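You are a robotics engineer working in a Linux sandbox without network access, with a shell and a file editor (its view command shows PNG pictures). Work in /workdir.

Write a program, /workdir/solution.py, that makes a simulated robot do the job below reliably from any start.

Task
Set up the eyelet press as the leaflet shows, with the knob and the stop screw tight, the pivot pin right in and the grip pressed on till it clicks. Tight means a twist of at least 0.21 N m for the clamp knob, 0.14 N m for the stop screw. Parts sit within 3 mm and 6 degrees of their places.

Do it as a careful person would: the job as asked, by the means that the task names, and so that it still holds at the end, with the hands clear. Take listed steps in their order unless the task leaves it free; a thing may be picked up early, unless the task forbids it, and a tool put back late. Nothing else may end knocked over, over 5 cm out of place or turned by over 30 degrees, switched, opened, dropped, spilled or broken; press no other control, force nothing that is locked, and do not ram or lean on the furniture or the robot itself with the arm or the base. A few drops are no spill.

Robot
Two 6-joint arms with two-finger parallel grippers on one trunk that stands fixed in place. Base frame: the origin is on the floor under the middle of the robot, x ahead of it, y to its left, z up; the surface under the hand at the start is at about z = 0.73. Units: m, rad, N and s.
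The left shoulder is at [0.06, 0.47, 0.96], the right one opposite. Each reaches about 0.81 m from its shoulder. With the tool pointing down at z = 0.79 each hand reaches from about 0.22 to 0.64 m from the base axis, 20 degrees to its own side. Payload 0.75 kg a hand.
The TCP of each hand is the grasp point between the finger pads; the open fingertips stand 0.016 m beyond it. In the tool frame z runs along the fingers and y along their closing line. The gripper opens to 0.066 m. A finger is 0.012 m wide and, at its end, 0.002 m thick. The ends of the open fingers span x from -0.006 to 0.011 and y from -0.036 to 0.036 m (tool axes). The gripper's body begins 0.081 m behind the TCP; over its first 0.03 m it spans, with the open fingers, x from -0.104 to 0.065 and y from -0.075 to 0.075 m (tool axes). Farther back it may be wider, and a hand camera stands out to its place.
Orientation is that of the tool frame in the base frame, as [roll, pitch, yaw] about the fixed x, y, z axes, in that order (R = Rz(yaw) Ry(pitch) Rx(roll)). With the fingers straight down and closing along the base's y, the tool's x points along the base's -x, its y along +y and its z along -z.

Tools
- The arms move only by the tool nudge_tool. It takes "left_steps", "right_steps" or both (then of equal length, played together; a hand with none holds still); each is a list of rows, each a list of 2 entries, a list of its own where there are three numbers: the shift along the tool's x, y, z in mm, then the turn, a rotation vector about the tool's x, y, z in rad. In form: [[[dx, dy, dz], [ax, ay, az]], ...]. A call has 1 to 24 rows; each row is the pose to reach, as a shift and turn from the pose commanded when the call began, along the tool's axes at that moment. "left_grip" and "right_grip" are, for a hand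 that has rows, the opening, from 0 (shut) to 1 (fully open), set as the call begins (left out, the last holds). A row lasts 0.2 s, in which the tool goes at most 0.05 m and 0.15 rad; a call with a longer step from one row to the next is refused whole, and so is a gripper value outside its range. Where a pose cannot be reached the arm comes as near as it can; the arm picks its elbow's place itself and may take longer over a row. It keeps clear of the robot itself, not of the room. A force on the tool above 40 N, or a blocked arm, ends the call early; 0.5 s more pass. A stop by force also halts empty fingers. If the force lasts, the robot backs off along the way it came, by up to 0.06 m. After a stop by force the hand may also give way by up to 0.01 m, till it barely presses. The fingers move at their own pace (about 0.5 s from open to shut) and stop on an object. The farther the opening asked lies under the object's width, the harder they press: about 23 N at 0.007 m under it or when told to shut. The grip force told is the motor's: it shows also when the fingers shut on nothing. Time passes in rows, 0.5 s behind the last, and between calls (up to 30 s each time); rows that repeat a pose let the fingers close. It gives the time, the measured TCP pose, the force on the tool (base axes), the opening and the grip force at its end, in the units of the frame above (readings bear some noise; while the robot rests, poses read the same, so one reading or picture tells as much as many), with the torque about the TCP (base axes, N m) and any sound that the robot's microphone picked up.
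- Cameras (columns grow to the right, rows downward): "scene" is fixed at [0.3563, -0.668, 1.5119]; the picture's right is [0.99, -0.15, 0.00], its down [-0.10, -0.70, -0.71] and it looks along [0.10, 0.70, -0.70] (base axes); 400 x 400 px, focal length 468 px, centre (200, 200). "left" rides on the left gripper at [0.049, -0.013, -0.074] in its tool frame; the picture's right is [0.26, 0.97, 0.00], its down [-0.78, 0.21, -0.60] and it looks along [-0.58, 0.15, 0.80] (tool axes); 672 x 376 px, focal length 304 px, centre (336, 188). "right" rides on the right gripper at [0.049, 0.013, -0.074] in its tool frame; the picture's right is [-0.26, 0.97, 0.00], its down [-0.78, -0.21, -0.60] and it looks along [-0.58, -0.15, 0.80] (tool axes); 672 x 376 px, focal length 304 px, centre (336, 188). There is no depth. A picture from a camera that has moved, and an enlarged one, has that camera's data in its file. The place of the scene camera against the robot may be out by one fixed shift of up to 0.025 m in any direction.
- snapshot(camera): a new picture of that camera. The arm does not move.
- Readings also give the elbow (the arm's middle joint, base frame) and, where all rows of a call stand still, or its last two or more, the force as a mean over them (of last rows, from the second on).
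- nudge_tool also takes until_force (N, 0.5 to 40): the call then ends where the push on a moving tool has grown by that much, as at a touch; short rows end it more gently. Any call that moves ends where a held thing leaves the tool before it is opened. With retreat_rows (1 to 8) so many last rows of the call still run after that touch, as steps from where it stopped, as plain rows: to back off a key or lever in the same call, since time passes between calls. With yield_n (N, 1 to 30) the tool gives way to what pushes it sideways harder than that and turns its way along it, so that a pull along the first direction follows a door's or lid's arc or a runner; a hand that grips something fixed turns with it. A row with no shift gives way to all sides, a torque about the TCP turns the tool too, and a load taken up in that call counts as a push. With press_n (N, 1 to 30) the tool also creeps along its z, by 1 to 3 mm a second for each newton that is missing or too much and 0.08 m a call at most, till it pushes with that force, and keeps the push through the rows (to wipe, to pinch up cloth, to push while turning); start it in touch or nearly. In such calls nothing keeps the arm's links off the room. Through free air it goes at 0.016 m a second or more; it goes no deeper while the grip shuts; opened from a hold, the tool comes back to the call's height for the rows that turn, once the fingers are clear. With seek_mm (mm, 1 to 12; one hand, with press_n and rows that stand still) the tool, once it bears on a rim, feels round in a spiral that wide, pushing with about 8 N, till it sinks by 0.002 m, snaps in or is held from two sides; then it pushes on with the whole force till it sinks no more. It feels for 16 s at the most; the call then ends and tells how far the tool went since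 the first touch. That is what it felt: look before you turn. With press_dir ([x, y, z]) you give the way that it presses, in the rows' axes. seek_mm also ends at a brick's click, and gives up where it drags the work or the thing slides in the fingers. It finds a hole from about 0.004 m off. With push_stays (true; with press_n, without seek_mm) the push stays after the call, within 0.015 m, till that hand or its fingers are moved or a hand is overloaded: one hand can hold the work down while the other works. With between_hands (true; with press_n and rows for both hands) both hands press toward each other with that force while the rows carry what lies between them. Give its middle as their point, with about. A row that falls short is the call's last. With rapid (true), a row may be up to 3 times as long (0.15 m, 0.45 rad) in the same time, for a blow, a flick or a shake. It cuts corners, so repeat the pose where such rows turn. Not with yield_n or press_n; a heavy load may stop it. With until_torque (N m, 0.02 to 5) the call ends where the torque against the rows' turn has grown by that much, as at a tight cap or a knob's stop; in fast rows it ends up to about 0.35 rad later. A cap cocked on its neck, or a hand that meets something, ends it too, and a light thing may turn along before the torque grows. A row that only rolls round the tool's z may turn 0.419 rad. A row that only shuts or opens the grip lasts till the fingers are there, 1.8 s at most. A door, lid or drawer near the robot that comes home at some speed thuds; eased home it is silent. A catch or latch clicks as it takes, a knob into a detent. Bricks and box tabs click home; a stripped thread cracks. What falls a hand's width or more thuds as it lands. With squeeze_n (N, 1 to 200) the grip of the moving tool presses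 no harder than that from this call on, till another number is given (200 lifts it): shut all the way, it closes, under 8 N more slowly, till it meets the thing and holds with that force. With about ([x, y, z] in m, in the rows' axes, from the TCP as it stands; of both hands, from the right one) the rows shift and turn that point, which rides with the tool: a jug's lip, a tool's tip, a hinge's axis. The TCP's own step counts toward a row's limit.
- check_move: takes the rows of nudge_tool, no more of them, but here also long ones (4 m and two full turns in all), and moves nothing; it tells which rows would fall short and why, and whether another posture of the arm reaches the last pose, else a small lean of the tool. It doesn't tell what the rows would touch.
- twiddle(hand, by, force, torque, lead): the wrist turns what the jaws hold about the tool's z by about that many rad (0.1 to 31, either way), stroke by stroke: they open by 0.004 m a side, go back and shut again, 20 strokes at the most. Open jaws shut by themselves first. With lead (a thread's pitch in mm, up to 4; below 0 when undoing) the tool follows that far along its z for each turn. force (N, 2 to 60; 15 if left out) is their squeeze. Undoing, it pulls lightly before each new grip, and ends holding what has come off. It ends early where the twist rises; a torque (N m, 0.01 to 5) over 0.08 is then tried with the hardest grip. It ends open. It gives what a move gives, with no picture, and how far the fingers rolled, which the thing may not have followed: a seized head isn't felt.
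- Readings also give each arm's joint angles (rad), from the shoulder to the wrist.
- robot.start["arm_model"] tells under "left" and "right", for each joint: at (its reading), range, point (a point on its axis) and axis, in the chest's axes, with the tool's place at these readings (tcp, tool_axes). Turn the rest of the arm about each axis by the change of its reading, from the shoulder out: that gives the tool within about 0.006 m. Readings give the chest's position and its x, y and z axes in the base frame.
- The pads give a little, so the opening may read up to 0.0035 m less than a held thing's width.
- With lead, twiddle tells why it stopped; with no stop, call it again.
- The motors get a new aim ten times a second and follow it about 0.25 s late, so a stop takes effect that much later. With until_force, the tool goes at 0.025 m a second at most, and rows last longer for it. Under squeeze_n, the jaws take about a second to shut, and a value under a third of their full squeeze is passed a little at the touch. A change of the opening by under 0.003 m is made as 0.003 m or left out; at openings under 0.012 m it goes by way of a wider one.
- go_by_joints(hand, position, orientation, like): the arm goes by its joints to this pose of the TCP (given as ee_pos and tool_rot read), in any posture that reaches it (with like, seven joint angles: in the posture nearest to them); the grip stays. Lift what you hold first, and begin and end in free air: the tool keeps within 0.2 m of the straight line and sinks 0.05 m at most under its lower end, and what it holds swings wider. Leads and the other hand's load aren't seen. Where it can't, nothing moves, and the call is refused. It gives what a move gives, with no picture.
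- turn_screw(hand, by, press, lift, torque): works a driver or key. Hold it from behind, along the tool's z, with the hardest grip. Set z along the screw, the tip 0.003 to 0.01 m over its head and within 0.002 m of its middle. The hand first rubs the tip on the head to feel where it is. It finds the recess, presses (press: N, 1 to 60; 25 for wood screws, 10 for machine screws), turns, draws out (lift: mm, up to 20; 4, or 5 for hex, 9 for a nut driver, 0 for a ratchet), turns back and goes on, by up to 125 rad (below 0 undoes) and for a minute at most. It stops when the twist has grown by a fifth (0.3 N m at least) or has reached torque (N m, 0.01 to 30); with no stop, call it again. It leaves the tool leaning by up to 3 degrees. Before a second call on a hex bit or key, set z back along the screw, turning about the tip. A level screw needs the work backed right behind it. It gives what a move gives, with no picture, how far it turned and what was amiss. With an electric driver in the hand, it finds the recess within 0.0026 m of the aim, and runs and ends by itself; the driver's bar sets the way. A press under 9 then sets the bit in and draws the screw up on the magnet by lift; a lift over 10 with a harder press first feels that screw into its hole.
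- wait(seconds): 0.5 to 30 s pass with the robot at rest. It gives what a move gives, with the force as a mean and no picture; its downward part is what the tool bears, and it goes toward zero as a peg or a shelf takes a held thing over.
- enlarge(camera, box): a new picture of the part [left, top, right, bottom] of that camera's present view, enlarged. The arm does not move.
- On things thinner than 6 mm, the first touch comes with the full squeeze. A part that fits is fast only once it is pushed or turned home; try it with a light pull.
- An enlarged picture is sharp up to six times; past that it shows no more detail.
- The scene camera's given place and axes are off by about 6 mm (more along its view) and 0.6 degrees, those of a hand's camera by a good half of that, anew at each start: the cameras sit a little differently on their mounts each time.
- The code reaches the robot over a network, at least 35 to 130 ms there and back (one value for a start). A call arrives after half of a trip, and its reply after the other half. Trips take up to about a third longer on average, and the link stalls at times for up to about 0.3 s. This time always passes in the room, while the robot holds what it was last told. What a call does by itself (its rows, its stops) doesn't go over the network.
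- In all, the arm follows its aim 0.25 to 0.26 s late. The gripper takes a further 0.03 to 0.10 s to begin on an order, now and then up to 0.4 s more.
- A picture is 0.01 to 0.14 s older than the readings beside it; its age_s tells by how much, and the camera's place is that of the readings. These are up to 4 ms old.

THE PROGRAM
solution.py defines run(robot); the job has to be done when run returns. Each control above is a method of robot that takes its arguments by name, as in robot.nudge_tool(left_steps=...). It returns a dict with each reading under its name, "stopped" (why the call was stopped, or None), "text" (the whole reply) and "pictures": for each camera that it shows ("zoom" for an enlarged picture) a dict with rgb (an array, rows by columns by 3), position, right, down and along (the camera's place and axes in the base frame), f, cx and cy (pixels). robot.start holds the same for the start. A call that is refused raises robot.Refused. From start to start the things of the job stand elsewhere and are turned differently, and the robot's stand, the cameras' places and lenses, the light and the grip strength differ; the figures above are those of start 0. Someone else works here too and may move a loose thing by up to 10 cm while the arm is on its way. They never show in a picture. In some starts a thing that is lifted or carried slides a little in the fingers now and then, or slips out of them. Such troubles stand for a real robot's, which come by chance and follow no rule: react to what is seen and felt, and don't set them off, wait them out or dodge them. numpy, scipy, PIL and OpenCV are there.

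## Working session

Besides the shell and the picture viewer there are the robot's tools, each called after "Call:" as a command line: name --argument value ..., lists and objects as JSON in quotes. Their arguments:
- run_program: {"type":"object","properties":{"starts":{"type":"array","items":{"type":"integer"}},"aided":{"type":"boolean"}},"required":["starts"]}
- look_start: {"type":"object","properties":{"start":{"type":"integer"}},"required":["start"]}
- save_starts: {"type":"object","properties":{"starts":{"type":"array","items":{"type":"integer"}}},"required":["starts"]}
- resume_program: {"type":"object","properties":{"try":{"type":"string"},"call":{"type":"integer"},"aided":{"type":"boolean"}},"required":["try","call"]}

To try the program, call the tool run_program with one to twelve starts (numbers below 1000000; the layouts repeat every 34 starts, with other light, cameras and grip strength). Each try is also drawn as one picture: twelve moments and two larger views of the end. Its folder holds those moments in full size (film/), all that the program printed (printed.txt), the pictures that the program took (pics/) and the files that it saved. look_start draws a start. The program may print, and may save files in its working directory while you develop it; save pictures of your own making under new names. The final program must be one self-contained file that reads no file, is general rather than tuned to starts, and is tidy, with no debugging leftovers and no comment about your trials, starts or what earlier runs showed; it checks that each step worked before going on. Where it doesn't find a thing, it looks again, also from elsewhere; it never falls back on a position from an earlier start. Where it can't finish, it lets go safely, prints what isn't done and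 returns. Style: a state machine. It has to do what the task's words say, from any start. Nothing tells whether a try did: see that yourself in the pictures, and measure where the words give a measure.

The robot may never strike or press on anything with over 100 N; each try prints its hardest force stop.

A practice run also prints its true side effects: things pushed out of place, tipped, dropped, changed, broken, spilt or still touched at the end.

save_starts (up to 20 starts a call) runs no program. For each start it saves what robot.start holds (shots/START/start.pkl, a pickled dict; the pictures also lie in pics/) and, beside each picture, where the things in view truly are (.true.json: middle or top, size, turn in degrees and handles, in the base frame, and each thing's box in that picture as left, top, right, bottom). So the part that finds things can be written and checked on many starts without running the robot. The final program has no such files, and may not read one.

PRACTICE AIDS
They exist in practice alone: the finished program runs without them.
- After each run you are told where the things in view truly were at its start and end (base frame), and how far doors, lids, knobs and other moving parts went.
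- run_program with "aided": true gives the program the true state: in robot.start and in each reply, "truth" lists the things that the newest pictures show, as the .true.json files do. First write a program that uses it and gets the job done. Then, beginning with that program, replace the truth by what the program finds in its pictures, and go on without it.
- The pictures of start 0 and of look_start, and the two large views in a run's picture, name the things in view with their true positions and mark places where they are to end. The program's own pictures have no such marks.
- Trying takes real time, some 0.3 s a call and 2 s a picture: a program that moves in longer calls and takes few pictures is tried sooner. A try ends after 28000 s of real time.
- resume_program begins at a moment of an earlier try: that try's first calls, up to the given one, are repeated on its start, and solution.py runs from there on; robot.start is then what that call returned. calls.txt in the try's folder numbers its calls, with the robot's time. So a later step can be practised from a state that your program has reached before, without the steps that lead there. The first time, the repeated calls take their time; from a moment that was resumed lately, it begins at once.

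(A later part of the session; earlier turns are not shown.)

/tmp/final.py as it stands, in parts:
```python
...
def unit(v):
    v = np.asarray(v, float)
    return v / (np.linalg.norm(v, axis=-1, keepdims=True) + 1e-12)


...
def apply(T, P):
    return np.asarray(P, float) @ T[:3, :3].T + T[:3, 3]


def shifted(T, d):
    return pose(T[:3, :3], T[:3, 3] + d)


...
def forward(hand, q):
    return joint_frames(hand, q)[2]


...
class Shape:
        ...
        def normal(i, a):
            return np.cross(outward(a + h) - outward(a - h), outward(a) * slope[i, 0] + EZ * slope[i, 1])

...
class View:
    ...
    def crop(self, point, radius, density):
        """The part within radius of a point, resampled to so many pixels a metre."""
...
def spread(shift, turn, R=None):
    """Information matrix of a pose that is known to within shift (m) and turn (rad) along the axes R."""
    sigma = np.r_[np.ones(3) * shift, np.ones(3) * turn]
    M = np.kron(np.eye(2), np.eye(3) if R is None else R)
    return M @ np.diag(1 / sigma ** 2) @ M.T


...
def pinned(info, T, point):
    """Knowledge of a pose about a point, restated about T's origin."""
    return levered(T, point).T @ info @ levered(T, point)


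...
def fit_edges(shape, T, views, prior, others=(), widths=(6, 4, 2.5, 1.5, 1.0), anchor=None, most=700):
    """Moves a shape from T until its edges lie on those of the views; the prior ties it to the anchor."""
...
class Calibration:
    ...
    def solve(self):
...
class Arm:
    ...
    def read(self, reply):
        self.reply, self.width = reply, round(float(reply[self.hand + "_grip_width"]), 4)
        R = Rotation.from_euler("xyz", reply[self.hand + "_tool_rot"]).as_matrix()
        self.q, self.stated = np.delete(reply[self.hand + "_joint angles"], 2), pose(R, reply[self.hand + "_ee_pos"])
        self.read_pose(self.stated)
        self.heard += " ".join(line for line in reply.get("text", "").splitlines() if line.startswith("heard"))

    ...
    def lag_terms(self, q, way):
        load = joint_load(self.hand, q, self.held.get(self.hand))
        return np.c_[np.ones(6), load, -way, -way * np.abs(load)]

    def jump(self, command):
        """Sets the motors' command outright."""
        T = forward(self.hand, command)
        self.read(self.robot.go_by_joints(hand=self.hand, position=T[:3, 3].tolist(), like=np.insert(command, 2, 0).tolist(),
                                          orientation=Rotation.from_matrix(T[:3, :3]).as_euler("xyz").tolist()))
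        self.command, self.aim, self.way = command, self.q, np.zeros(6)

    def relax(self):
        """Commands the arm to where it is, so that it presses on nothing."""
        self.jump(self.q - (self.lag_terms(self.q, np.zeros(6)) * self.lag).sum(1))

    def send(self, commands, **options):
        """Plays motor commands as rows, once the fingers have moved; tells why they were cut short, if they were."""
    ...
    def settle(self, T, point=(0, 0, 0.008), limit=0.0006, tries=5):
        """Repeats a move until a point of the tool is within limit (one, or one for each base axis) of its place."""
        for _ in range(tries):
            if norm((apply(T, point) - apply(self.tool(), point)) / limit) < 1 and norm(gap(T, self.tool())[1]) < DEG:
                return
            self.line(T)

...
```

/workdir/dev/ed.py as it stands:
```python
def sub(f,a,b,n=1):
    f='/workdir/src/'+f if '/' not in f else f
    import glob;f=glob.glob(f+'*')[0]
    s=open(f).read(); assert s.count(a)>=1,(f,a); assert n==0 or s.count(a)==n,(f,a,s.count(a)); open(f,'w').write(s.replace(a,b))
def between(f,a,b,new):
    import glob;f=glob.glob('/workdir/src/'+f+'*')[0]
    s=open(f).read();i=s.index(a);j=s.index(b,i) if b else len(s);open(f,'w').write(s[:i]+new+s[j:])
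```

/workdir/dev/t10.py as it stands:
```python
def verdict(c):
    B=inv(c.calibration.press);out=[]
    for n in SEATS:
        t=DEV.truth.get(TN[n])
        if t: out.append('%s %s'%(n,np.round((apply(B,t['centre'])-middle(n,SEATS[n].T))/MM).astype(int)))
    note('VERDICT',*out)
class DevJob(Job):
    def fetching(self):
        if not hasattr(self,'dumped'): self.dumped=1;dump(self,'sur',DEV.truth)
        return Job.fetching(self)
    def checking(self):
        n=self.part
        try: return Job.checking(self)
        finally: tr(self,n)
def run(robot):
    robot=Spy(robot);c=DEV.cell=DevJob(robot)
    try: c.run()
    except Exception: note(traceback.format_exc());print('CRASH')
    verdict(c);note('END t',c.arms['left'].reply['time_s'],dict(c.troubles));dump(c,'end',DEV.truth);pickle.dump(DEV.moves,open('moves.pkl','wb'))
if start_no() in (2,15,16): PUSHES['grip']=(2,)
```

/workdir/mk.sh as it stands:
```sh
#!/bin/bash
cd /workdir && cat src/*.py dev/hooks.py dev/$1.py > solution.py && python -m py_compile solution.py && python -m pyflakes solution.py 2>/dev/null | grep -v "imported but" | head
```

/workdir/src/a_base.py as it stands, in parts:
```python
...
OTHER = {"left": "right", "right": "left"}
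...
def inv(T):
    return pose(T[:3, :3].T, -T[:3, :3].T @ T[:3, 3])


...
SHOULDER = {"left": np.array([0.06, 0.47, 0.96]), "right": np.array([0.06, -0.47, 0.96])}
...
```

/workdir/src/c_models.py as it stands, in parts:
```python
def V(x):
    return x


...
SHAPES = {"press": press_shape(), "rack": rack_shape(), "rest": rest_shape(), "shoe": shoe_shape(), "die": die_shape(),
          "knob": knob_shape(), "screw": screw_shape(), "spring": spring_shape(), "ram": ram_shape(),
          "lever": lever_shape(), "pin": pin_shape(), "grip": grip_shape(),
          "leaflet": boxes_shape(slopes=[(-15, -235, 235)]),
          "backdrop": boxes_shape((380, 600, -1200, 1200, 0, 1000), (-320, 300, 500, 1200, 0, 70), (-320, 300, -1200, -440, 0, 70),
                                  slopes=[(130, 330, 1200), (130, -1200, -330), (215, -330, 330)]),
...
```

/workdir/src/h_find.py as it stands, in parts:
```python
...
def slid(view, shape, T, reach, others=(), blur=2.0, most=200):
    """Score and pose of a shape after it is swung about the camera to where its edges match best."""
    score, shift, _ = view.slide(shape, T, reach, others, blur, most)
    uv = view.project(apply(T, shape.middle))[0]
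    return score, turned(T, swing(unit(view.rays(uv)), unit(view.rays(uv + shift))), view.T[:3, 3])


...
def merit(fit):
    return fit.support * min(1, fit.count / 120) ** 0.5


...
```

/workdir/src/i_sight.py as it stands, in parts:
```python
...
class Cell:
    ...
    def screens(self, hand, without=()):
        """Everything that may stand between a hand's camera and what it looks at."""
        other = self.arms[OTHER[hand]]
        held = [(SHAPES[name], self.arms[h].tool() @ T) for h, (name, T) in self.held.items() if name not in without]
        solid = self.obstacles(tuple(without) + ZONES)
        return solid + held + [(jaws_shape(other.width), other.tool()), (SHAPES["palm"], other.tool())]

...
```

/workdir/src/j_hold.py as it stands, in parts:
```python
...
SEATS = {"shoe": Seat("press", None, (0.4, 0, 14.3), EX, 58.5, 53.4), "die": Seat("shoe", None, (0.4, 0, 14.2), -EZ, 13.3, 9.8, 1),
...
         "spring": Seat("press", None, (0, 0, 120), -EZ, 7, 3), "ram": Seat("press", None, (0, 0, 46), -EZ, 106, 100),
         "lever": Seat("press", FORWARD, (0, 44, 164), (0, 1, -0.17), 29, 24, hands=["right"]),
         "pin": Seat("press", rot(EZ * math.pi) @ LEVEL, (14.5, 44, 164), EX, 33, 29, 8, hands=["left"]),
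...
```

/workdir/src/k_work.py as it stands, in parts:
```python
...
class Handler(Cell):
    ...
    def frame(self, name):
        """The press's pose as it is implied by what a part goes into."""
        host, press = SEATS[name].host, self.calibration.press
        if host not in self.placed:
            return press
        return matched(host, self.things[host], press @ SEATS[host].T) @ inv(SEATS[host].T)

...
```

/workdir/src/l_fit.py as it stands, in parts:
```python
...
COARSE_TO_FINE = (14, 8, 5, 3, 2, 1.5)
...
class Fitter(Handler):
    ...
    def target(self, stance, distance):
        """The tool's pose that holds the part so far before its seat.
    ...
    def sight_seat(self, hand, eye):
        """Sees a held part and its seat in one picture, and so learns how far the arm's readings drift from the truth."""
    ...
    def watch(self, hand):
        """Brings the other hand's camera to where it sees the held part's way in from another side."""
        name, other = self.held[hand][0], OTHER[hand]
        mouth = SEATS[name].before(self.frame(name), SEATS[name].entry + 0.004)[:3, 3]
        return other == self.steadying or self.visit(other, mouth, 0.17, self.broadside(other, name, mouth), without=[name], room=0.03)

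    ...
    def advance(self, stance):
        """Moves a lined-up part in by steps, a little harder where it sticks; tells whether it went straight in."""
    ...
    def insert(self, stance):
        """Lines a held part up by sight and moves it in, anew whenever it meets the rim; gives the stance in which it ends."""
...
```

```bash
cd /workdir && sed -n 1,75p src/j_hold.py && grep -n "def lever_shape" -A22 src/c_models.py && grep -n "def grip_shape" -A14 src/c_models.py && grep -n "def die_shape" -A10 src/c_models.py && grep -n "def shoe_shape" -A14 src/c_models.py
```

```text
# --------------------------------------------------------- choosing a grasp

class Seat:
    """A part's place in the press's frame, what it goes into and which way, and where (mm before the place) it does so."""

    def __init__(self, host, R, place, way, entry, rim, release=0, hands=HANDS):
        self.host, self.T, self.way, self.hands = host, pose(R, np.multiply(place, MM)), unit(way), hands
        self.entry, self.rim, self.release = entry * MM, rim * MM, release * MM

    def before(self, frame, distance):
        return frame @ shifted(self.T, -self.way * distance)


NOTCH = 7.5
FORWARD = rot(-EZ * 90 * DEG) @ LEVEL
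SEATS = {"shoe": Seat("press", None, (0.4, 0, 14.3), EX, 58.5, 53.4), "die": Seat("shoe", None, (0.4, 0, 14.2), -EZ, 13.3, 9.8, 1),
         "knob": Seat("shoe", None, (-59.85, 0, 5.6), -EZ, 22, 18, 15.5), "screw": Seat("press", None, (0, -38, 111), -EZ, 13, 9, 5.2),
         "spring": Seat("press", None, (0, 0, 120), -EZ, 7, 3), "ram": Seat("press", None, (0, 0, 46), -EZ, 106, 100),
         "lever": Seat("press", FORWARD, (0, 44, 164), (0, 1, -0.17), 29, 24, hands=["right"]),
         "pin": Seat("press", rot(EZ * math.pi) @ LEVEL, (14.5, 44, 164), EX, 33, 29, 8, hands=["left"]),
         "grip": Seat("lever", FORWARD, (0, -95.5, 164), EY, 39.5, 35, 18.5)}
# Where each part may be pinched: how far along it (mm), its width there (mm), and the cost of that choice.
PINCHES = {"shoe": [(-50, 29.8, 0), (-60, 29.8, 2), (-35, 29.8, 0), (-20, 29.8, 1)],
           "die": [(15, 22, 0), (17.5, 22, 0.5), (12, 22, 1.5), (4, 12.3, 4)],
           "knob": [(32.5, 27.2, 0), (35.5, 27.2, 1.5), (29, 27.2, 2), (11, 5.4, 7)],
           "screw": [(28, 21.2, 0), (31, 21.2, 2), (15, 10.5, 5)], "spring": [(17, 21.5, 0)],
           "ram": [(105, 26, 0), (70, 13.9, 4)], "lever": [(78, 12.1, 0), (92, 12.1, 3), (82, 15.3, 1), (95, 15.3, 2)],
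           "pin": [(39.5, 17.8, 0), (43, 17.8, 1.5)], "grip": [(31, 21.3, 0), (42, 21.3, 2)]}
REARS = {"shoe": pose(rot(-EY * 90 * DEG), (-0.086, 0, 0.005)), "pin": pose(None, (0, 0, 0.047)), "grip": pose(None, (0, 0, 0.064))}
DEPTHS = {"shoe": (13,), "lever": (7, 11.5, 13.5)}


class Hold:
    """A way to hold a part: the part's pose G in the tool's frame, and its width between the fingers.

    A hold that is only planned has to leave some leeway, since it will come out a little differently.
    """

    def __init__(self, G, width, cost=0.0, firm=False, planned=True):
        self.G, self.width, self.cost, self.firm = G, width, cost, firm
        self.slack, self.least = (0.0, 0.001) if planned else (-0.05, -0.0003)


@lru_cache(maxsize=None)
def holds(name):
    """The ways to pinch a part; those that keep its leading end from the hand's camera cost more."""
    found = []
    for (along, width, cost), lean in itertools.product(PINCHES[name], [*range(-170, 171, 10)] + [-55, 55] * (name == "die")):
        for depth, yaw in itertools.product(DEPTHS.get(name, (7, 11.5)), (0,) if name in TURNED else (0, math.pi)):
            R, pinch = tool_axes(yaw, lean * DEG), np.array([0, 0, along], float)
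            if name == "lever":
                R = rot(EZ * 90 * DEG * (width > 13)) @ LEVEL @ R
            if name == "shoe":
                pinch = np.array([along, 0, 3.5 * math.cos(lean * DEG) + 5.6 * abs(math.sin(lean * DEG)) + 2.9])
            G = inv(pose(R, (pinch - R @ (2.2, 0, depth)) * MM))
            balls = hand_balls("left", round(width) + 2)
            gaps = SHAPES[name].distance(apply(inv(G), balls[:, :3])) - balls[:, 3] + 0.0025 * (balls[:, 3] > 0.0025)
            if (name in TURNED or abs(lean) <= 70) and gaps.min() > 0:
                tip = apply(inv(CAMERA["left"]), G[:3, 3] + G[:3, 0] * 0.02 * (name == "shoe"))
                blind = 4 * (abs(tip[1]) > 0.55 * tip[2])
                ideal = 70 if name in ("pin", "grip") else 0
                found.append(Hold(G, width * MM, cost + blind + 0.2 * (depth - 7) + ((abs(lean) - ideal) / 70) ** 2,
                                  cost == 0 and depth == 7 and abs(lean) <= 70))
    return found


def flipped(T):
    """The spring's pose, end for end."""
    return T @ pose(rot(EX * math.pi), (0, 0, 0.026))


def alike(name, T, step=15):
    """All the poses in which a part looks the same as in T."""
163:def lever_shape():
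164-    """Origin in the eye; z runs to the tang, y along the eye, x up."""
165-    s = Shape(0.8)
166-    h, w, shoulder, tang, end = V(7.64), V(6.05), V(138.18), V(4.72), V(174.63)
167-    s.prism([(shoulder, -h), (shoulder, h)] + arc(0, 0, h, 90, 270, 12), -w, w, ALONG_Y)
168-    profile = [(tang, shoulder), (tang, V(172.45)), (V(2.11), end)]
169-    s.lathe([(tang + 1, shoulder)] + profile + [(0, end)], n=24)
170-    s.rod(profile)
171-    eye = V(4.68)
172-    for side in (1, -1):
173-        s.hole(eye, w, pose(rot(EX * side * 90 * DEG)))
174-    return s.done()
175-
176-
177-def shoe_shape():
178-    """Origin under the die's hole; x is the way it slides in."""
179-    s = Shape(0.8)
180-    w, nose, cut, top = V(14.88), V(19.93), V(2.82), V(9.53)
181-    tail = nose - 106
182-    s.prism([(tail, -w), (nose - cut, -w), (nose, cut - w), (nose, w - cut), (nose - cut, w), (tail, w)], 0, top)
183-    s.hole(V(6.38), top)
184-    s.hole(V(3.63), top, at(V(-60.02), 0))
185-    return s.done()
156:def grip_shape():
157-    r = V(10.67)
158-    s = turned_shape([(V(9.33), 0), (r, V(0.86)), (r, V(60.08)), (V(7.13), 64)])
159-    s.hole(V(6.06), 0, pose(rot(EX * math.pi)))
160-    return s.done()
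161-
162-
163-def lever_shape():
164-    """Origin in the eye; z runs to the tang, y along the eye, x up."""
165-    s = Shape(0.8)
166-    h, w, shoulder, tang, end = V(7.64), V(6.05), V(138.18), V(4.72), V(174.63)
167-    s.prism([(shoulder, -h), (shoulder, h)] + arc(0, 0, h, 90, 270, 12), -w, w, ALONG_Y)
168-    profile = [(tang, shoulder), (tang, V(172.45)), (V(2.11), end)]
169-    s.lathe([(tang + 1, shoulder)] + profile + [(0, end)], n=24)
170-    s.rod(profile)
106:def die_shape():
107-    stem, r, neck, top = V(6.14), 11.0, V(9.32), V(20.82)
108-    return turned_shape([(stem - 1, 0), (stem, 1), (stem, neck)], [(r, neck), (r, V(18.61)), (V(9.01), top)],
109-                        [(V(4.46), top), (V(3.17), V(23.17))]).done()
110-
111-
112-def knob_shape():
113-    stem, boss, r, collar, chin, top = V(2.70), V(6.73), 14.0, V(17.91), V(26.00), 39.0
114-    s = turned_shape([(stem - 0.7, 0), (stem, 0.7), (stem, collar)], [(boss, collar), (boss, chin)])
115-    head = [(V(12.86), chin), (r, V(26.97)), (r, V(37.04)), (V(11.94), top)]
116-    s.lathe([(boss, chin)] + head + [(0, top)], n=64, flute=V(1.33) / r)
177:def shoe_shape():
178-    """Origin under the die's hole; x is the way it slides in."""
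179-    s = Shape(0.8)
180-    w, nose, cut, top = V(14.88), V(19.93), V(2.82), V(9.53)
181-    tail = nose - 106
182-    s.prism([(tail, -w), (nose - cut, -w), (nose, cut - w), (nose, w - cut), (nose - cut, w), (tail, w)], 0, top)
183-    s.hole(V(6.38), top)
184-    s.hole(V(3.63), top, at(V(-60.02), 0))
185-    return s.done()
186-
187-
188-def rack_shape():
189-    s = Shape(1.5)
190-    top = V(10.86)
191-    s.prism(rect(-54, 54, -95, 95), 0, top)
```

```bash
cd /workdir && grep -n "def slid" -A22 src/*.py | cut -d: -f2- | cut -d- -f3- ; grep -n "slid(" src/*.py; grep -n "jump(" src/*.py; grep -n "def sight_press" -A26 src/i_sight.py; grep -n "def check_held" -A40 src/k_work.py
```

```text
144:    def slide(self, shape, T, reach, others=(), blur=1.5, most=300):
 (score, shift in pixels, count)."""
        index = self.samples(shape, T, others, most)

            return 0.0, np.zeros(2), 0
3, :3].T)
        stack, (w, h) = self.response(blur), self.size
        total = np.zeros((2 * reach + 1, 2 * reach + 1), np.float32)

            u0, v0, u1, v1 = max(u, 0), max(v, 0), min(u + 2 * reach + 1, w), min(v + 2 * reach + 1, h)
 u:u1 - u] += stack[k, v0:v1, u0:u1]
        v, u = np.unravel_index(total.argmax(), total.shape)
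        return float(total[v, u]) / len(index), np.array([u, v], float) - reach, len(index)



    """Information matrix of a pose that is known to within shift (m) and turn (rad) along the axes R."""
    sigma = np.r_[np.ones(3) * shift, np.ones(3) * turn]
    M = np.kron(np.eye(2), np.eye(3) if R is None else R)
    return M @ np.diag(1 / sigma ** 2) @ M.T




53:def slid(view, shape, T, reach, others=(), blur=2.0, most=200):
    """Score and pose of a shape after it is swung about the camera to where its edges match best."""
    score, shift, _ = view.slide(shape, T, reach, others, blur, most)
    uv = view.project(apply(T, shape.middle))[0]
3, 3])



    """Which points, in the press's frame, lie on the stretch of bench that belongs to this job."""
    return (P[..., 0] > -0.31) & (P[..., 0] < 0.19) & (P[..., 1] > -0.37) & (P[..., 1] < 0.5)







, 2].min()



    return apply(T, SHAPES[name].middle)

src/h_find.py:53:def slid(view, shape, T, reach, others=(), blur=2.0, most=200):
src/h_find.py:139:    starts = [slid(rough, shape, T, pixels, others, 1.6)[1] for T in hints] + varied(name, best_of(guesses, len(guesses)))
src/i_sight.py:151:                    guesses.append(slid(view, press, pose(R, spot - R @ (-0.005, 0.025, 0.045)), 30))
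src/i_sight.py:163:            guesses = [slid(views[0], press, shifted(turned(T, axis * roll * DEG, eye), axis * depth), 55 if rough else 25, others, 2.5)
src/i_sight.py:360:        for start in starts + [slid(rough, shape, S, 18, others)[1] for S in starts]:
src/i_sight.py:394:            starts = best_of([slid(rough, shape, S, 20, others) for S in starts], 5)
src/g_arm.py:78:    def jump(self, command):
src/g_arm.py:87:        self.jump(self.q - (self.lag_terms(self.q, np.zeros(6)) * self.lag).sum(1))
156:    def sight_press(self, hand, views, rough=False):
157-        """Fits the press in pictures taken from one posture and so corrects the calibration and the pictures' pose."""
158-        arm, press, T = self.arms[hand], SHAPES["press"], self.calibration.press
159-        others = self.screens(hand, ["press"])
160-        fit = fit_edges(press, T, views[:1], spread(0.003, 0.012), others, (5, 3, 2), most=400)
161-        if rough or fit.support < 0.55:
162-            eye, axis = views[0].T[:3, 3], views[0].T[:3, 2]
163-            guesses = [slid(views[0], press, shifted(turned(T, axis * roll * DEG, eye), axis * depth), 55 if rough else 25, others, 2.5)
164-                       for roll in ((-7.5, -5, -2.5, 0, 2.5, 5, 7.5) if rough else (0,)) for depth in (-0.01, 0, 0.01)]
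165-            fit = max([fit] + [fit_edges(press, G, views[:1], spread(0.02, 0.08), others, (8, 6, 4, 3, 2), most=400)
166-                               for G in best_of(guesses, 4 if rough else 2)], key=lambda f: f.support)
167-        fit = fit_edges(press, fit.T, views, spread(0.005, 0.03), others, (2.5, 1.5, 1))
168-        good = fit.support > 0.5 and fit.count > 100
169-        note("press", hand, fit.support, fit.count, (apply(fit.T, (0, 0, 0.08)) - apply(T, (0, 0, 0.08))) / MM)
170-        show("press", views[0], [(press, fit.T)], others, not good)
171-        if good:
172-            self.calibration.add(hand, arm.q, views[0].T, fit)
173-            for view in views:
174-                view.T = arm.camera()
175-        return good
176-
177-    def find_press(self, hand):
178-        """Looks down on the bench from high up until the press is made out."""
179-        views = []
180-        for x, y in ((0, 0), (0, -0.15), (0, 0.15), (-0.1, 0), (0.08, 0)):
181-            spot = MIDDLE + (x, y, 0) if self.calibration.press is None else self.calibration.press[:3, 3] + (x / 2, y / 2, 0)
182-            if self.visit(hand, spot, 0.44, (-0.35, -0.15 * SIDE[hand], 1), without=["press"]):
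214:    def check_held(self, hand, view=None):
215-        """Makes sure that a part is still in the fingers, and measures how it sits there."""
216-        self.check_grip(hand)
217-        if not self.inspect(hand, view):
218-            raise Trouble("the " + self.held[hand][0] + " is not made out in the fingers")
219-
220-    def let_go(self, stance):
221-        """Opens the fingers and draws the hand away."""
222-        arm = self.arms[stance.hand]
223-        name, G = self.held.pop(stance.hand)
224-        self.things[name] = arm.tool() @ G
225-        self.certainty.pop(name, None)
226-        self.way_out[stance.hand] = (arm.tool(), stance.back * 0.06, stance.opening)
227-        self.withdraw(stance.hand)
228-
229-    def carried(self, hand, P, like):
230-        """The tool's pose, near like, that gives the held part the pose P."""
231-        name, G = self.held[hand]
232-        return matched(name, P, like @ G) @ inv(G)
233-
234-    def put(self, stance):
235-        """Lays the held part on the bench."""
236-        hand, arm, P = stance.hand, self.arms[stance.hand], stance.T @ stance.hold.G
237-        name = self.held[hand][0]
238-        self.park(OTHER[hand])
239-        self.travel(hand, inverse(hand, shifted(stance.T, stance.place.exits[-1])))
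240-        self.check_grip(hand)
241-        self.inspect(hand)
242-        T = self.carried(hand, P, stance.T)
243-        self.way_out[hand] = (T, LIFT, stance.opening)
244-        arm.line(shifted(T, EZ * 0.004))
245-        arm.line(shifted(T, -EZ * 0.0005), pace=0.003, free=False)
246-        self.let_go(stance)
247-        self.things[name] = matched(name, stance.place.settles.P, self.things[name])
248-        self.view_afresh(hand, name)
```

```bash
cd /workdir && sed -n 50,60p src/h_find.py && sed -n 335,403p src/i_sight.py && sed -n 160,228p src/d_vision.py && grep -n "def crop" -A14 src/d_vision.py && grep -n "def look" -A22 src/i_sight.py
```

```text
    return sorted(((c, s[4]) for c, s in zip(centres[1:], stats[1:]) if s[4] >= least), key=lambda b: -b[1])


def slid(view, shape, T, reach, others=(), blur=2.0, most=200):
    """Score and pose of a shape after it is swung about the camera to where its edges match best."""
    score, shift, _ = view.slide(shape, T, reach, others, blur, most)
    uv = view.project(apply(T, shape.middle))[0]
    return score, turned(T, swing(unit(view.rays(uv)), unit(view.rays(uv + shift))), view.T[:3, 3])


def on_workplace(P):
        self.dead_ends = []
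        pictures = itertools.islice(self.roam(centre, spread_by), views)
        while missing := [name for name in names if name not in self.things]:
            hand, view = next(pictures, (None, None))
            if view is None:
                break
            show("survey", view)
            for name, fit in self.scan(hand, view, missing):
                if name not in self.things:
                    self.confirm(name, fit)
        return missing

    def in_sight(self, hand, name):
        """Whether a hand's camera has a thing in view; the lever has to show both its ends, or its length tells nothing."""
        T = self.things[name]
        ends = middle(name, T) + np.outer((-1, 1), T[:3, 2]) * SHAPES[name].radius * (name == "lever")
        return all(abs(x) < 0.95 * z and abs(y) < 0.52 * z for x, y, z in apply(inv(self.arms[hand].camera()), ends))

    def sharpen(self, hand, name):
        """Looks closely at a resting thing; tells whether it is still about where it was."""
        shape, T, others = SHAPES[name], self.things[name], self.screens(hand, [name])
        view = self.look(hand, middle(name, T), shape.radius + 0.018)
        rough = view.crop(middle(name, T), shape.radius + 0.02, 2200)
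        starts = [spun(T, a * DEG) for a in SPINS.get(name, (0,))]
        fits = []
        for start in starts + [slid(rough, shape, S, 18, others)[1] for S in starts]:
            start = fit_edges(shape, start, [rough], looseness(name, start, 0.003, 0.002, 0.03), others, (4, 3, 2), most=300).T
            fits.append(fit_edges(shape, start, [view], looseness(name, start, 0.003, 0.002, 0.03), others, (3, 2, 1.3)))
        fit = max(fits, key=lambda f: merit(f) - 5 * norm(middle(name, f.T) - middle(name, T)))
        if merit(fit) < 0.62 and not (name in STOWED and merit(fit) > 0.45):
            again = recognise(name, view, view.project(middle(name, T))[0], 0.02, others)
            if merit(again) > merit(fit) + 0.07 and self.credit(hand, name, again, view) > 0.5:
                fit = again
        show("sharp_" + name, view, [(shape, fit.T)], others)
        if merit(fit) > 0.42:
            self.record(name, fit)
        return merit(fit) > 0.42

    def inspect(self, hand, view=None):
        """Measures how a part sits in the fingers, but for the lever's slide and roll; tells whether it was made out there."""
        arm, (name, held) = self.arms[hand], self.held[hand]
        shape = SHAPES[name]
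        view = view or self.look(hand, middle(name, arm.tool() @ held), shape.radius + 0.014)
        tool, others = arm.tool(), self.screens(hand, [name])

        def refit(T, widths):
            prior = spread((0.003, 0.0006, 0.003), (0.03, 0.2, 0.03), tool[:3, :3])
            slide, spin = np.r_[T[:3, 2], 0, 0, 0], np.r_[0, 0, 0, T[:3, 2]]
            if name == "lever":
                prior = prior + np.outer(slide, slide) / 0.0002 ** 2 + np.outer(spin, spin) / 0.001 ** 2
            if name in SPINS:
                prior = np.linalg.inv(np.linalg.inv(prior) + np.outer(spin, spin) * 0.6 ** 2)
            return fit_edges(shape, T, [view], pinned(prior, T, apply(tool, PINCH)), others, widths, most=400)

        T = tool @ held
        fit = max((refit(T, widths) for widths in ((12, 7, 4, 2.5, 2), (4, 2.5, 2))), key=merit)
        if merit(fit) < 0.6:
            rough = view.crop(apply(tool, PINCH), 2 * shape.radius + 0.01, 2500)
            starts = [turned(T, tool[:3, 1] * a * DEG, apply(tool, PINCH)) for a in range(-90, 91, 5)]
            starts = best_of([slid(rough, shape, S, 20, others) for S in starts], 5)
            again = max((refit(S, (7, 4, 2.5, 2)) for S in starts), key=merit)
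            fit = again if merit(again) > merit(fit) + 0.03 else fit
        now = inv(tool) @ fit.T
        note("inspect", name, merit(fit), fit.count, (middle(name, now) - middle(name, held)) / MM, swing(held[:3, 2], now[:3, 2]) / DEG, arm.width / MM)
        show("held_" + name, view, [(shape, fit.T)], others)
        seen = merit(fit) > 0.35 + min(0.6 * norm(swing(held[:3, 2], now[:3, 2])), 0.15)
        if seen:
            self.held[hand], self.certainty[name] = (name, now), fit.info
        return seen
    """Information matrix of a pose that is known to within shift (m) and turn (rad) along the axes R."""
    sigma = np.r_[np.ones(3) * shift, np.ones(3) * turn]
    M = np.kron(np.eye(2), np.eye(3) if R is None else R)
    return M @ np.diag(1 / sigma ** 2) @ M.T


def levered(T, point):
    """The matrix that turns a small motion of T into that of a point which rides with it."""
    M = np.eye(6)
    M[:3, 3:] = np.cross(np.eye(3), point - T[:3, 3]).T
    return M


def pinned(info, T, point):
    """Knowledge of a pose about a point, restated about T's origin."""
    return levered(T, point).T @ info @ levered(T, point)


def nudged(T, x):
    return pose(rot(x[3:]) @ T[:3, :3], T[:3, 3] + x[:3])


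class Fit:
    """A fitted pose T, its information matrix, the share of edges found (support) and their number."""

    def __init__(self, T, info=None, support=0.0, count=0, matches=()):
        self.T, self.support, self.count, self.matches = T, support, count, matches
        self.info = np.zeros((6, 6)) if info is None else info

    def doubt(self, point, turn):
        """Covariance of a point of the thing, if its turn was known beforehand to within so much."""
        M = levered(self.T, point)[:3]
        return M @ np.linalg.inv(self.info + spread(0.1, turn)) @ M.T


def fit_edges(shape, T, views, prior, others=(), widths=(6, 4, 2.5, 1.5, 1.0), anchor=None, most=700):
    """Moves a shape from T until its edges lie on those of the views; the prior ties it to the anchor."""
    anchor = T if anchor is None else anchor
    result = Fit(T)
    for width in widths:
        found = []
        for view in views:
            index = view.samples(shape, T, others, most)
            if len(index) >= 6:
                uv, n, _ = view.normals(apply(T, shape.P[index]), shape.D[index] @ T[:3, :3].T)
                found.append((view, index, uv, n) + view.peaks(uv, n, int(2.5 * width + 1.5)))
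        count = sum(len(f[1]) for f in found)
        if count < 12:
            return Fit(T)
        for _ in range(4):
            H, b, agree, matches = np.zeros((6, 6)), np.zeros(6), 0.0, []
            for view, index, uv0, n, place, strength in found:
                P = apply(T, shape.P[index])
                uv, z = view.project(P)
                off = place - ((uv - uv0) * n).sum(1)[:, None]
                weight = strength * np.exp(-0.5 * (off / width) ** 2)
                rows, best = np.arange(len(P)), weight.argmax(1)
                off, weight = off[rows, best], weight[rows, best]
                g = (np.c_[n * view.f, -((uv - view.centre) * n).sum(1)] / z[:, None]) @ view.T[:3, :3].T
                J = np.c_[g, np.cross(P - T[:3, 3], g)]
                H += J.T @ (J * weight[:, None])
                b += J.T @ (off * weight)
                agree += weight.sum()
                matches.append((view, index, off, weight, J))
            trust = 1 / (width ** 2 * max(1.0, count / 80))
            step = np.linalg.solve(H * trust + prior, b * trust + prior @ np.concatenate(gap(T, anchor)))
            T = nudged(T, step)
        result = Fit(T, H * trust, agree / count, count, matches)
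    return result
25:    def crop(self, point, radius, density):
26-        """The part within radius of a point, resampled to so many pixels a metre."""
27-        uv, depth = self.project(point)
28-        low = np.clip(uv - radius * self.f / depth, 0, self.size - 24).astype(int)
29-        high = np.clip(uv + radius * self.f / depth, low + 24, self.size).astype(int)
30-        scale = min(density * depth / self.f, 2.0)
31-        rgb = cv2.resize(self.rgb[low[1]:high[1], low[0]:high[0]], None, fx=scale, fy=scale,
32-                         interpolation=cv2.INTER_AREA if scale < 1 else cv2.INTER_CUBIC)
33-        cx, cy = (self.centre + 0.5 - low) * scale
34-        return View({"rgb": rgb, "f": self.f * scale, "cx": cx, "cy": cy}, self.T, self.screens)
35-
36-    def cover(self, items, grow=0):
37-        """Mask of the pixels that shapes cover."""
38-        mask = np.zeros(self.size[::-1], np.uint8)
39-        for shape, T in items:
77:    def look(self, hand, point=None, radius=0.05):
78-        """A picture from a hand's camera, enlarged round a point if one is given."""
79-        arm = self.arms[hand]
80-        if point is None:
81-            picture = self.robot.snapshot(camera=hand)["pictures"][hand]
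82-        else:
83-            lens = self.robot.start["pictures"][hand]
84-            size, c = np.array(lens["rgb"].shape[1::-1]), apply(inv(arm.camera()), point)
85-            depth = max(c[2], 0.02)
86-            span = np.rint(size * np.clip(2 * radius * lens["f"] / depth / size[1], 1 / 6, 1))
87-            corner = np.clip(np.rint(np.array([lens["cx"], lens["cy"]]) + lens["f"] * c[:2] / depth - span / 2), 0, size - span)
88-            picture = self.robot.enlarge(camera=hand, box=np.r_[corner, corner + span].astype(int).tolist())["pictures"]["zoom"]
89-        arm.read_camera(picture)
90-        return View(picture, arm.camera(), [(jaws_shape(arm.width), inv(self.calibration.mount[hand]))])
91-
92-    def screens(self, hand, without=()):
93-        """Everything that may stand between a hand's camera and what it looks at."""
94-        other = self.arms[OTHER[hand]]
95-        held = [(SHAPES[name], self.arms[h].tool() @ T) for h, (name, T) in self.held.items() if name not in without]
96-        solid = self.obstacles(tuple(without) + ZONES)
97-        return solid + held + [(jaws_shape(other.width), other.tool()), (SHAPES["palm"], other.tool())]
98-
99-    def vantage(self, hand, point, distance, side=EZ, firmness=3.0, without=(), room=0.035):
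```

```bash
cd /workdir && grep -n "STATE inserting grip" runs/043_start16/log.txt | head -3; awk '/STATE inserting grip/{f=1} f{print; n++} n>42{exit}' runs/043_start16/log.txt | cut -c1-130; cat dev/t14.py; cat ed.sh
```

```text
414:[614] STATE inserting grip
540:[731] STATE inserting grip
[614] STATE inserting grip
[616] press right 0.813 38 [ 1.24  2.83 -1.11]
[617] inspect grip 0.66 315 [-0.04  0.02  0.71] [-0.05 -1.23 -0.38] 19.8
[619] inspect grip 0.695 241 [-0.05  0.01 -0.48] [0.04 0.83 0.3 ] 19.8
[619]   near right lever 0.735 202 [ 4.37 -2.56 -2.05] [0.33 1.42 0.73]
[619]   near right grip 0.65 239 [ 0.02  0.   -0.01] [0.17 0.51 0.35]
[619] drift [ 4.13 -2.17 -2.  ] off [-4.19 -0.    2.69]
[623] step 30.5 0 32.4 [-0.22  0.01  0.31]
[624] MOVED lever by [ 1.99 -0.19  0.  ] tilt 91 91 since 623
[624] step 23.5 0 31.7 [ 5.   -0.09 -0.09]
[625] step 23.5 4 31.4 [ 5.68 -0.1  -0.18]
[627] inspect grip 0.7 241 [-0.21 -0.06  0.08] [-0.05 -0.77 -0.35] 19.8
[627]   near right lever 0.401 154 [ 1.16  0.07 -0.24] [0.27 1.67 0.93]
[627]   near right grip 0.656 241 [ 0.03  0.08 -0.05] [0.18 0.5  0.35]
[627] drift [ 2.05 -1.5  -0.56] off [ 7.72 -0.    0.11]
[631] press left 0.806 398 [ 0.18  0.21 -0.22]
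[631]   near left lever 0.667 221 [ 0.61 -0.53  3.1 ] [1.34 0.22 1.19]
[631]   near left grip 0.637 299 [-1.62 -1.29 -0.19] [1.28 0.39 1.09]
[631] drift [ 3.51 -0.25  0.71] off [ 6.25 -0.   -1.16]
[635] step 30.5 0 33.6 [ 1.29 -0.04 -1.1 ]
[636] step 30.5 4 33.3 [ 1.53 -0.04 -0.96]
[637] step 23.5 0 32.8 [ 3.39 -0.1  -3.23]
[638] step 23.5 4 32.6 [ 3.53 -0.11 -3.28]
[640] inspect grip 0.66 237 [-0.86 -0.15 -0.28] [ 0.05 -1.42  0.27] 19
[640]   near right lever 0.374 200 [ 0.93  0.39 -0.04] [0.25 1.97 0.96]
[640]   near right grip 0.6 238 [ 0.04 -0.01 -0.02] [0.19 0.51 0.37]
[640] drift [ 3.97 -0.25  0.41] off [ 3.63 -0.   -1.27]
[642] press left 0.804 400 [ 0.12  0.   -0.11]
[642]   near left lever 0.6 221 [ 2.97 -0.58  3.08] [1.31 0.22 1.16]
[642]   near left grip 0.644 296 [-2.55 -2.69  0.94] [1.24 0.39 1.07]
[642] drift [5.4  1.32 1.35] off [ 2.19 -0.   -2.19]
[645] step 30.5 0 34 [ 1.97 -0.05 -0.91]
[646] step 30.5 4 33.7 [ 1.95 -0.05 -0.84]
[648] inspect grip 0.667 228 [ 0.75  0.05 -0.34] [-0.01 -0.58 -0.16] 19
[648]   near right lever 0.354 193 [0.85 0.43 0.59] [0.26 1.99 0.99]
[648]   near right grip 0.622 223 [-0.   -0.08  0.02] [0.19 0.55 0.38]
[648] drift [5.4  1.32 1.35] off [ 1.43 -0.    0.12]
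[650] press left 0.806 399 [ 0.14  0.06 -0.11]
[650]   near left lever 0.63 220 [ 2.97 -0.6   3.02] [1.25 0.21 1.1 ]
[650]   near left grip 0.658 295 [-2.27 -1.7   0.2 ] [1.23 0.38 1.06]
[650] drift [5.79 1.09 1.92] off [ 1.04 -0.   -0.45]
[654] step 30.5 0 34.4 [ 2.42 -0.04 -0.04]
[655] step 30.5 4 34.2 [ 2.96 -0.06 -0.26]

def run(robot):
    c=setup(robot,'043_start13',444);P=c.calibration.press
    for a in c.arms.values(): a.command=None
    c.things.pop('die',None);c.placed.discard('die');c.last_seen={'die':P@SEATS['die'].T};c.pickups={};c.troubles.clear();c.searches.clear();c.at_seat=None
    state=c.choosing
    for i in range(25):
        note('STATE',state.__name__,c.part)
        try: state=state()
        except Exception as e: note('TROUBLE',e,'' if isinstance(e,Trouble) else traceback.format_exc());state=c.recovering
        if 'die' in c.checked: break
    tr(c,'die')
#!/bin/bash
# usage: bash ed.sh <<'E' ... E   (python with sub/between)
cd /workdir && (echo "from ed import *"; cat) | PYTHONPATH=dev:$PYTHONPATH python -
```

```bash
cd /workdir && sed -i '/^if start_no() in (2,15,16)/d' dev/t10.py && bash ed.sh <<'E'
between('g_','    def jump(self, command):','    def send(', '''    def relax(self):
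        """Commands the arm to where it is, so that it presses on nothing."""
        command = self.q - (self.lag_terms(self.q, np.zeros(6)) * self.lag).sum(1)
        T = forward(self.hand, command)
        try:
            self.read(self.robot.go_by_joints(hand=self.hand, position=T[:3, 3].tolist(), like=np.insert(command, 2, 0).tolist(),
                                              orientation=Rotation.from_matrix(T[:3, :3]).as_euler("xyz").tolist()))
        except self.robot.Refused:
            if self.command is None or self.reply["stopped"]:
                command = self.q
            else:
                self.send([command])
                command = self.command
        self.command, self.aim, self.way = command, self.q, np.zeros(6)

''')
sub('c_','V(4.72), V(174.63)','V(4.72), V(172.9)')
sub('c_','V(172.45)','V(170.8)')
sub('j_','EY, 39.5, 35, 18.5)','EY, 38, 33.3, 18.5)')
sub('l_','''        prior, others = pinned(spread(0.0015, 0.006), T, point), self.screens(eye, [name])
        fit = max((fit_edges(SHAPES[name], T, [view], prior, others, widths) for widths in (COARSE_TO_FINE, COARSE_TO_FINE[2:])), key=merit)
        ray = unit(point - view.T[:3, 3])
        cover = fit.doubt(point, 0.006) + np.outer(ray, ray) * 0.0005 ** 2 + np.eye(3) * 0.0001 ** 2
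''','''        shape, prior, others = SHAPES[name], pinned(spread(0.0015, 0.006), T, point), self.screens(eye, [name])
        fit = max((fit_edges(shape, T, [view], prior, others, widths) for widths in (COARSE_TO_FINE, COARSE_TO_FINE[2:])), key=merit)
        if merit(fit) < 0.62:
            swung = slid(view.crop(point, 0.06, 2500), shape, T, 18, others)[1]
            again = fit_edges(shape, shifted(T, apply(swung @ inv(T), point) - point), [view], prior, others, COARSE_TO_FINE[1:])
            fit = again if merit(again) > max(merit(fit) + 0.1, 0.55) else fit
        ray = point - view.T[:3, 3]
        cover = fit.doubt(point, 0.006) + np.outer(ray, ray) * 0.01 ** 2 + np.eye(3) * 0.0001 ** 2
''')
sub('l_','''view, [(SHAPES[name], fit.T)], others)
        return (shift, cover)''','''view, [(shape, fit.T)], others)
        return (shift, cover)''')
sub('l_','''        gain = self.drift_doubt @ np.linalg.inv(self.drift_doubt + host_doubt + part_doubt)
        self.drift = self.drift + gain @ (host - part - self.drift)
        self.drift_doubt = self.drift_doubt - gain @ self.drift_doubt + np.eye(3) * 0.0002 ** 2
''','''        news, noise = host - part - self.drift, host_doubt + part_doubt
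        doubt = self.drift_doubt * max(1, news @ np.linalg.solve(self.drift_doubt + noise, news) / 3)
        gain = doubt @ np.linalg.inv(doubt + noise)
        self.drift, self.drift_doubt = self.drift + gain @ news, doubt - gain @ doubt + np.eye(3) * 0.0002 ** 2
''')
sub('l_','''    def push(self, stance, distance, force=0.0):''','''    def line_up(self, stance, attempt):
        """Holds the part right before its seat; later attempts try to either side, where the cameras leave the most doubt."""
        hand, (name, _) = stance.hand, self.held[stance.hand]
        self.drift, self.drift_doubt = np.zeros(3), np.eye(3) * 0.001 ** 2
        self.sight_seat(hand, hand)
        if self.watched is None and (attempt or name == "lever" or np.trace(self.drift_doubt) > 0.0015 ** 2):
            self.watched = self.watch(hand)
        if self.watched:
            self.sight_seat(hand, OTHER[hand])
        way = self.frame(name)[:3, :3] @ SEATS[name].way
        across = np.eye(3) - np.outer(way, way)
        sizes, axes = np.linalg.eigh(across @ self.drift_doubt @ across)
        outward = axes[:, -1] * np.sign(axes[:, -1] @ (stance.T[:3, 3] - SHOULDER[hand]))
        self.drift = self.drift + outward * (-1) ** (attempt + 1) * math.sqrt(attempt // 2 * sizes[-1] * 0.7)
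        self.drift = self.drift + across @ self.rng.normal(size=3) * 0.0001 * max(attempt - 3, 0)
        self.arms[hand].settle(self.target(stance, SEATS[name].entry), self.held[hand][1][:3, 3], 0.0009, 3)

    def push(self, stance, distance, force=0.0):''')
between('l_','''            self.sight_seat(hand, hand)
            if watched is None''','''            if self.advance(stance) and''','''            self.line_up(stance, attempt)
''')
sub('l_','''        seat, watched = SEATS[name], None
''','''        seat, self.watched = SEATS[name], None
''')
sub('l_','''        self.drift, self.drift_doubt, arm.heard = np.zeros(3), np.eye(3) * 0.001 ** 2, ""
''','''        self.drift, arm.heard = np.zeros(3), ""
''')
sub('l_','''self.drift, self.drift_doubt, self.at_seat = np.zeros(3), np.eye(3), None''','''self.drift, self.drift_doubt, self.at_seat, self.watched = np.zeros(3), np.eye(3), None, None''')
E
grep -n "def between" -A8 dev/ed.py; sed -n '/def insert/,$p' src/l_fit.py; grep -n "class Spy" -A30 dev/hooks.py
```

```text
5:def between(f,a,b,new):
6-    import glob;f=glob.glob('/workdir/src/'+f+'*')[0]
7-    s=open(f).read();i=s.index(a);j=s.index(b,i) if b else len(s);open(f,'w').write(s[:i]+new+s[j:])
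    def insert(self, stance):
        """Lines a held part up by sight and moves it in, anew whenever it meets the rim; gives the stance in which it ends."""
        hand, arm, name = stance.hand, self.arms[stance.hand], self.held[stance.hand][0]
        seat, self.watched = SEATS[name], None
        finish = {"knob": self.centre_knob, "screw": self.catch, "lever": self.cradle}.get(name, lambda same: same)
        self.drift, arm.heard = np.zeros(3), ""
        self.park(OTHER[hand])
        self.travel(hand, inverse(hand, shifted(stance.T, stance.place.exits[-1])))
        self.sight_press(hand, [self.look(hand)])
        self.check_held(hand)
        arm.line(self.target(stance, seat.entry))
        self.way_out[hand], self.at_seat = (stance.T, stance.place.exits[0], stance.opening), name
        for attempt in range(10):
            self.line_up(stance, attempt)
            if self.advance(stance) and (after := finish(stance)):
                return after
            if name == "ram" and self.misfit(hand)[0] < GUIDED:
                return stance
            back = self.frame(name)[:3, :3] @ seat.way * (self.misfit(hand)[0] - seat.entry)
            arm.line(shifted(arm.tool(), back), free=False, pace=0.006)
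        raise Trouble("the " + name + " does not go in")
15:class Spy:
16-    def __init__(s,r): s.__dict__['r']=r
17-    def __getattr__(s,k):
18-        a=getattr(s.r,k)
19-        if k in('start','Refused'): return a
20-        def f(**kw):
21-            DEV.calls+=1;t=time.time();r=a(**kw);DEV.rt+=time.time()-t
22-            for t in r.get('truth') or []:
23-                o=DEV.truth.get(t['name']);c=getattr(DEV,'cell',None);n=NT.get(t['name'])
24-                if o and c and n and c.calibration.press is not None and not c.holder(n) and not o.get('held') and (norm(np.subtract(o['centre'],t['centre']))>.0015 or abs(o['tilt']-t['tilt'])>2):
25-                    note('MOVED',n,'by',np.subtract(t['centre'],o['centre'])@c.calibration.press[:3,:3]/MM,'tilt',o['tilt'],t['tilt'],'since',o['at'])
26-                DEV.truth[t['name']]=dict(t,at=DEV.calls,held=bool(c and n and c.holder(n)))
27-            if r.get('stopped'): note('STOPPED',k,r['stopped'])
28-            if k not in('snapshot','enlarge'):
29-                ex=[l for l in r['text'].split('\n') if not l.startswith(('time_s','left_','right_','chest','left joints','right joints','stops so far','stopped in'))]
30-                if ex: note('TEXT',ex)
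31-            return r
32-        return f
33-def dump(cell,tag,extra=None):
34-    r=cell.robot;cell.robot=None
35-    for a in cell.arms.values(): a.robot=None
36-    d=dict(cell={k:v for k,v in vars(cell).items() if k not in('arms','calibration','robot','stances','stance')},cal=vars(cell.calibration),arms={h:{k:v for k,v in vars(a).items() if k not in('robot','calibration','reply','held')} for h,a in cell.arms.items()},extra=extra if not isinstance(extra,Stance) else dict(vars(extra),hold=vars(extra.hold)),calls=DEV.calls,start=r.start)
37-    pickle.dump(d,open('state_%s.pkl'%tag,'wb'));note('DUMP',tag,'real',round(time.time()-DEV.t0),'robot',round(DEV.rt))
38-    cell.robot=r
39-    for a in cell.arms.values(): a.robot=r
40-def restore(robot,cls,path):
41-    d=pickle.load(open(path,'rb'));robot.r.start=d['start'];cell=cls(robot)
42-    vars(cell).update(d['cell']);vars(cell.calibration).update(d['cal'])
43-    for h in HANDS: vars(cell.arms[h]).update(d['arms'][h],held=cell.held)
44-    DEV.calls=d['calls'];return cell,d['extra']
45-TN={'die':'eyelet die','knob':'clamp knob','screw':'stop screw','spring':'return spring','ram':'press ram','pin':'pivot pin','grip':'lever grip','lever':'press lever','shoe':'die shoe','rack':'tooling rack','rest':'lever rest'}
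```

```bash
cd /workdir && ./mk.sh t10 && python -m py_compile solution.py && tail -3 solution.py | cut -c1-100
```

```text
    try: c.run()
    except Exception: note(traceback.format_exc());print('CRASH')
    verdict(c);note('END t',c.arms['left'].reply['time_s'],dict(c.troubles));dump(c,'end',DEV.truth)
```

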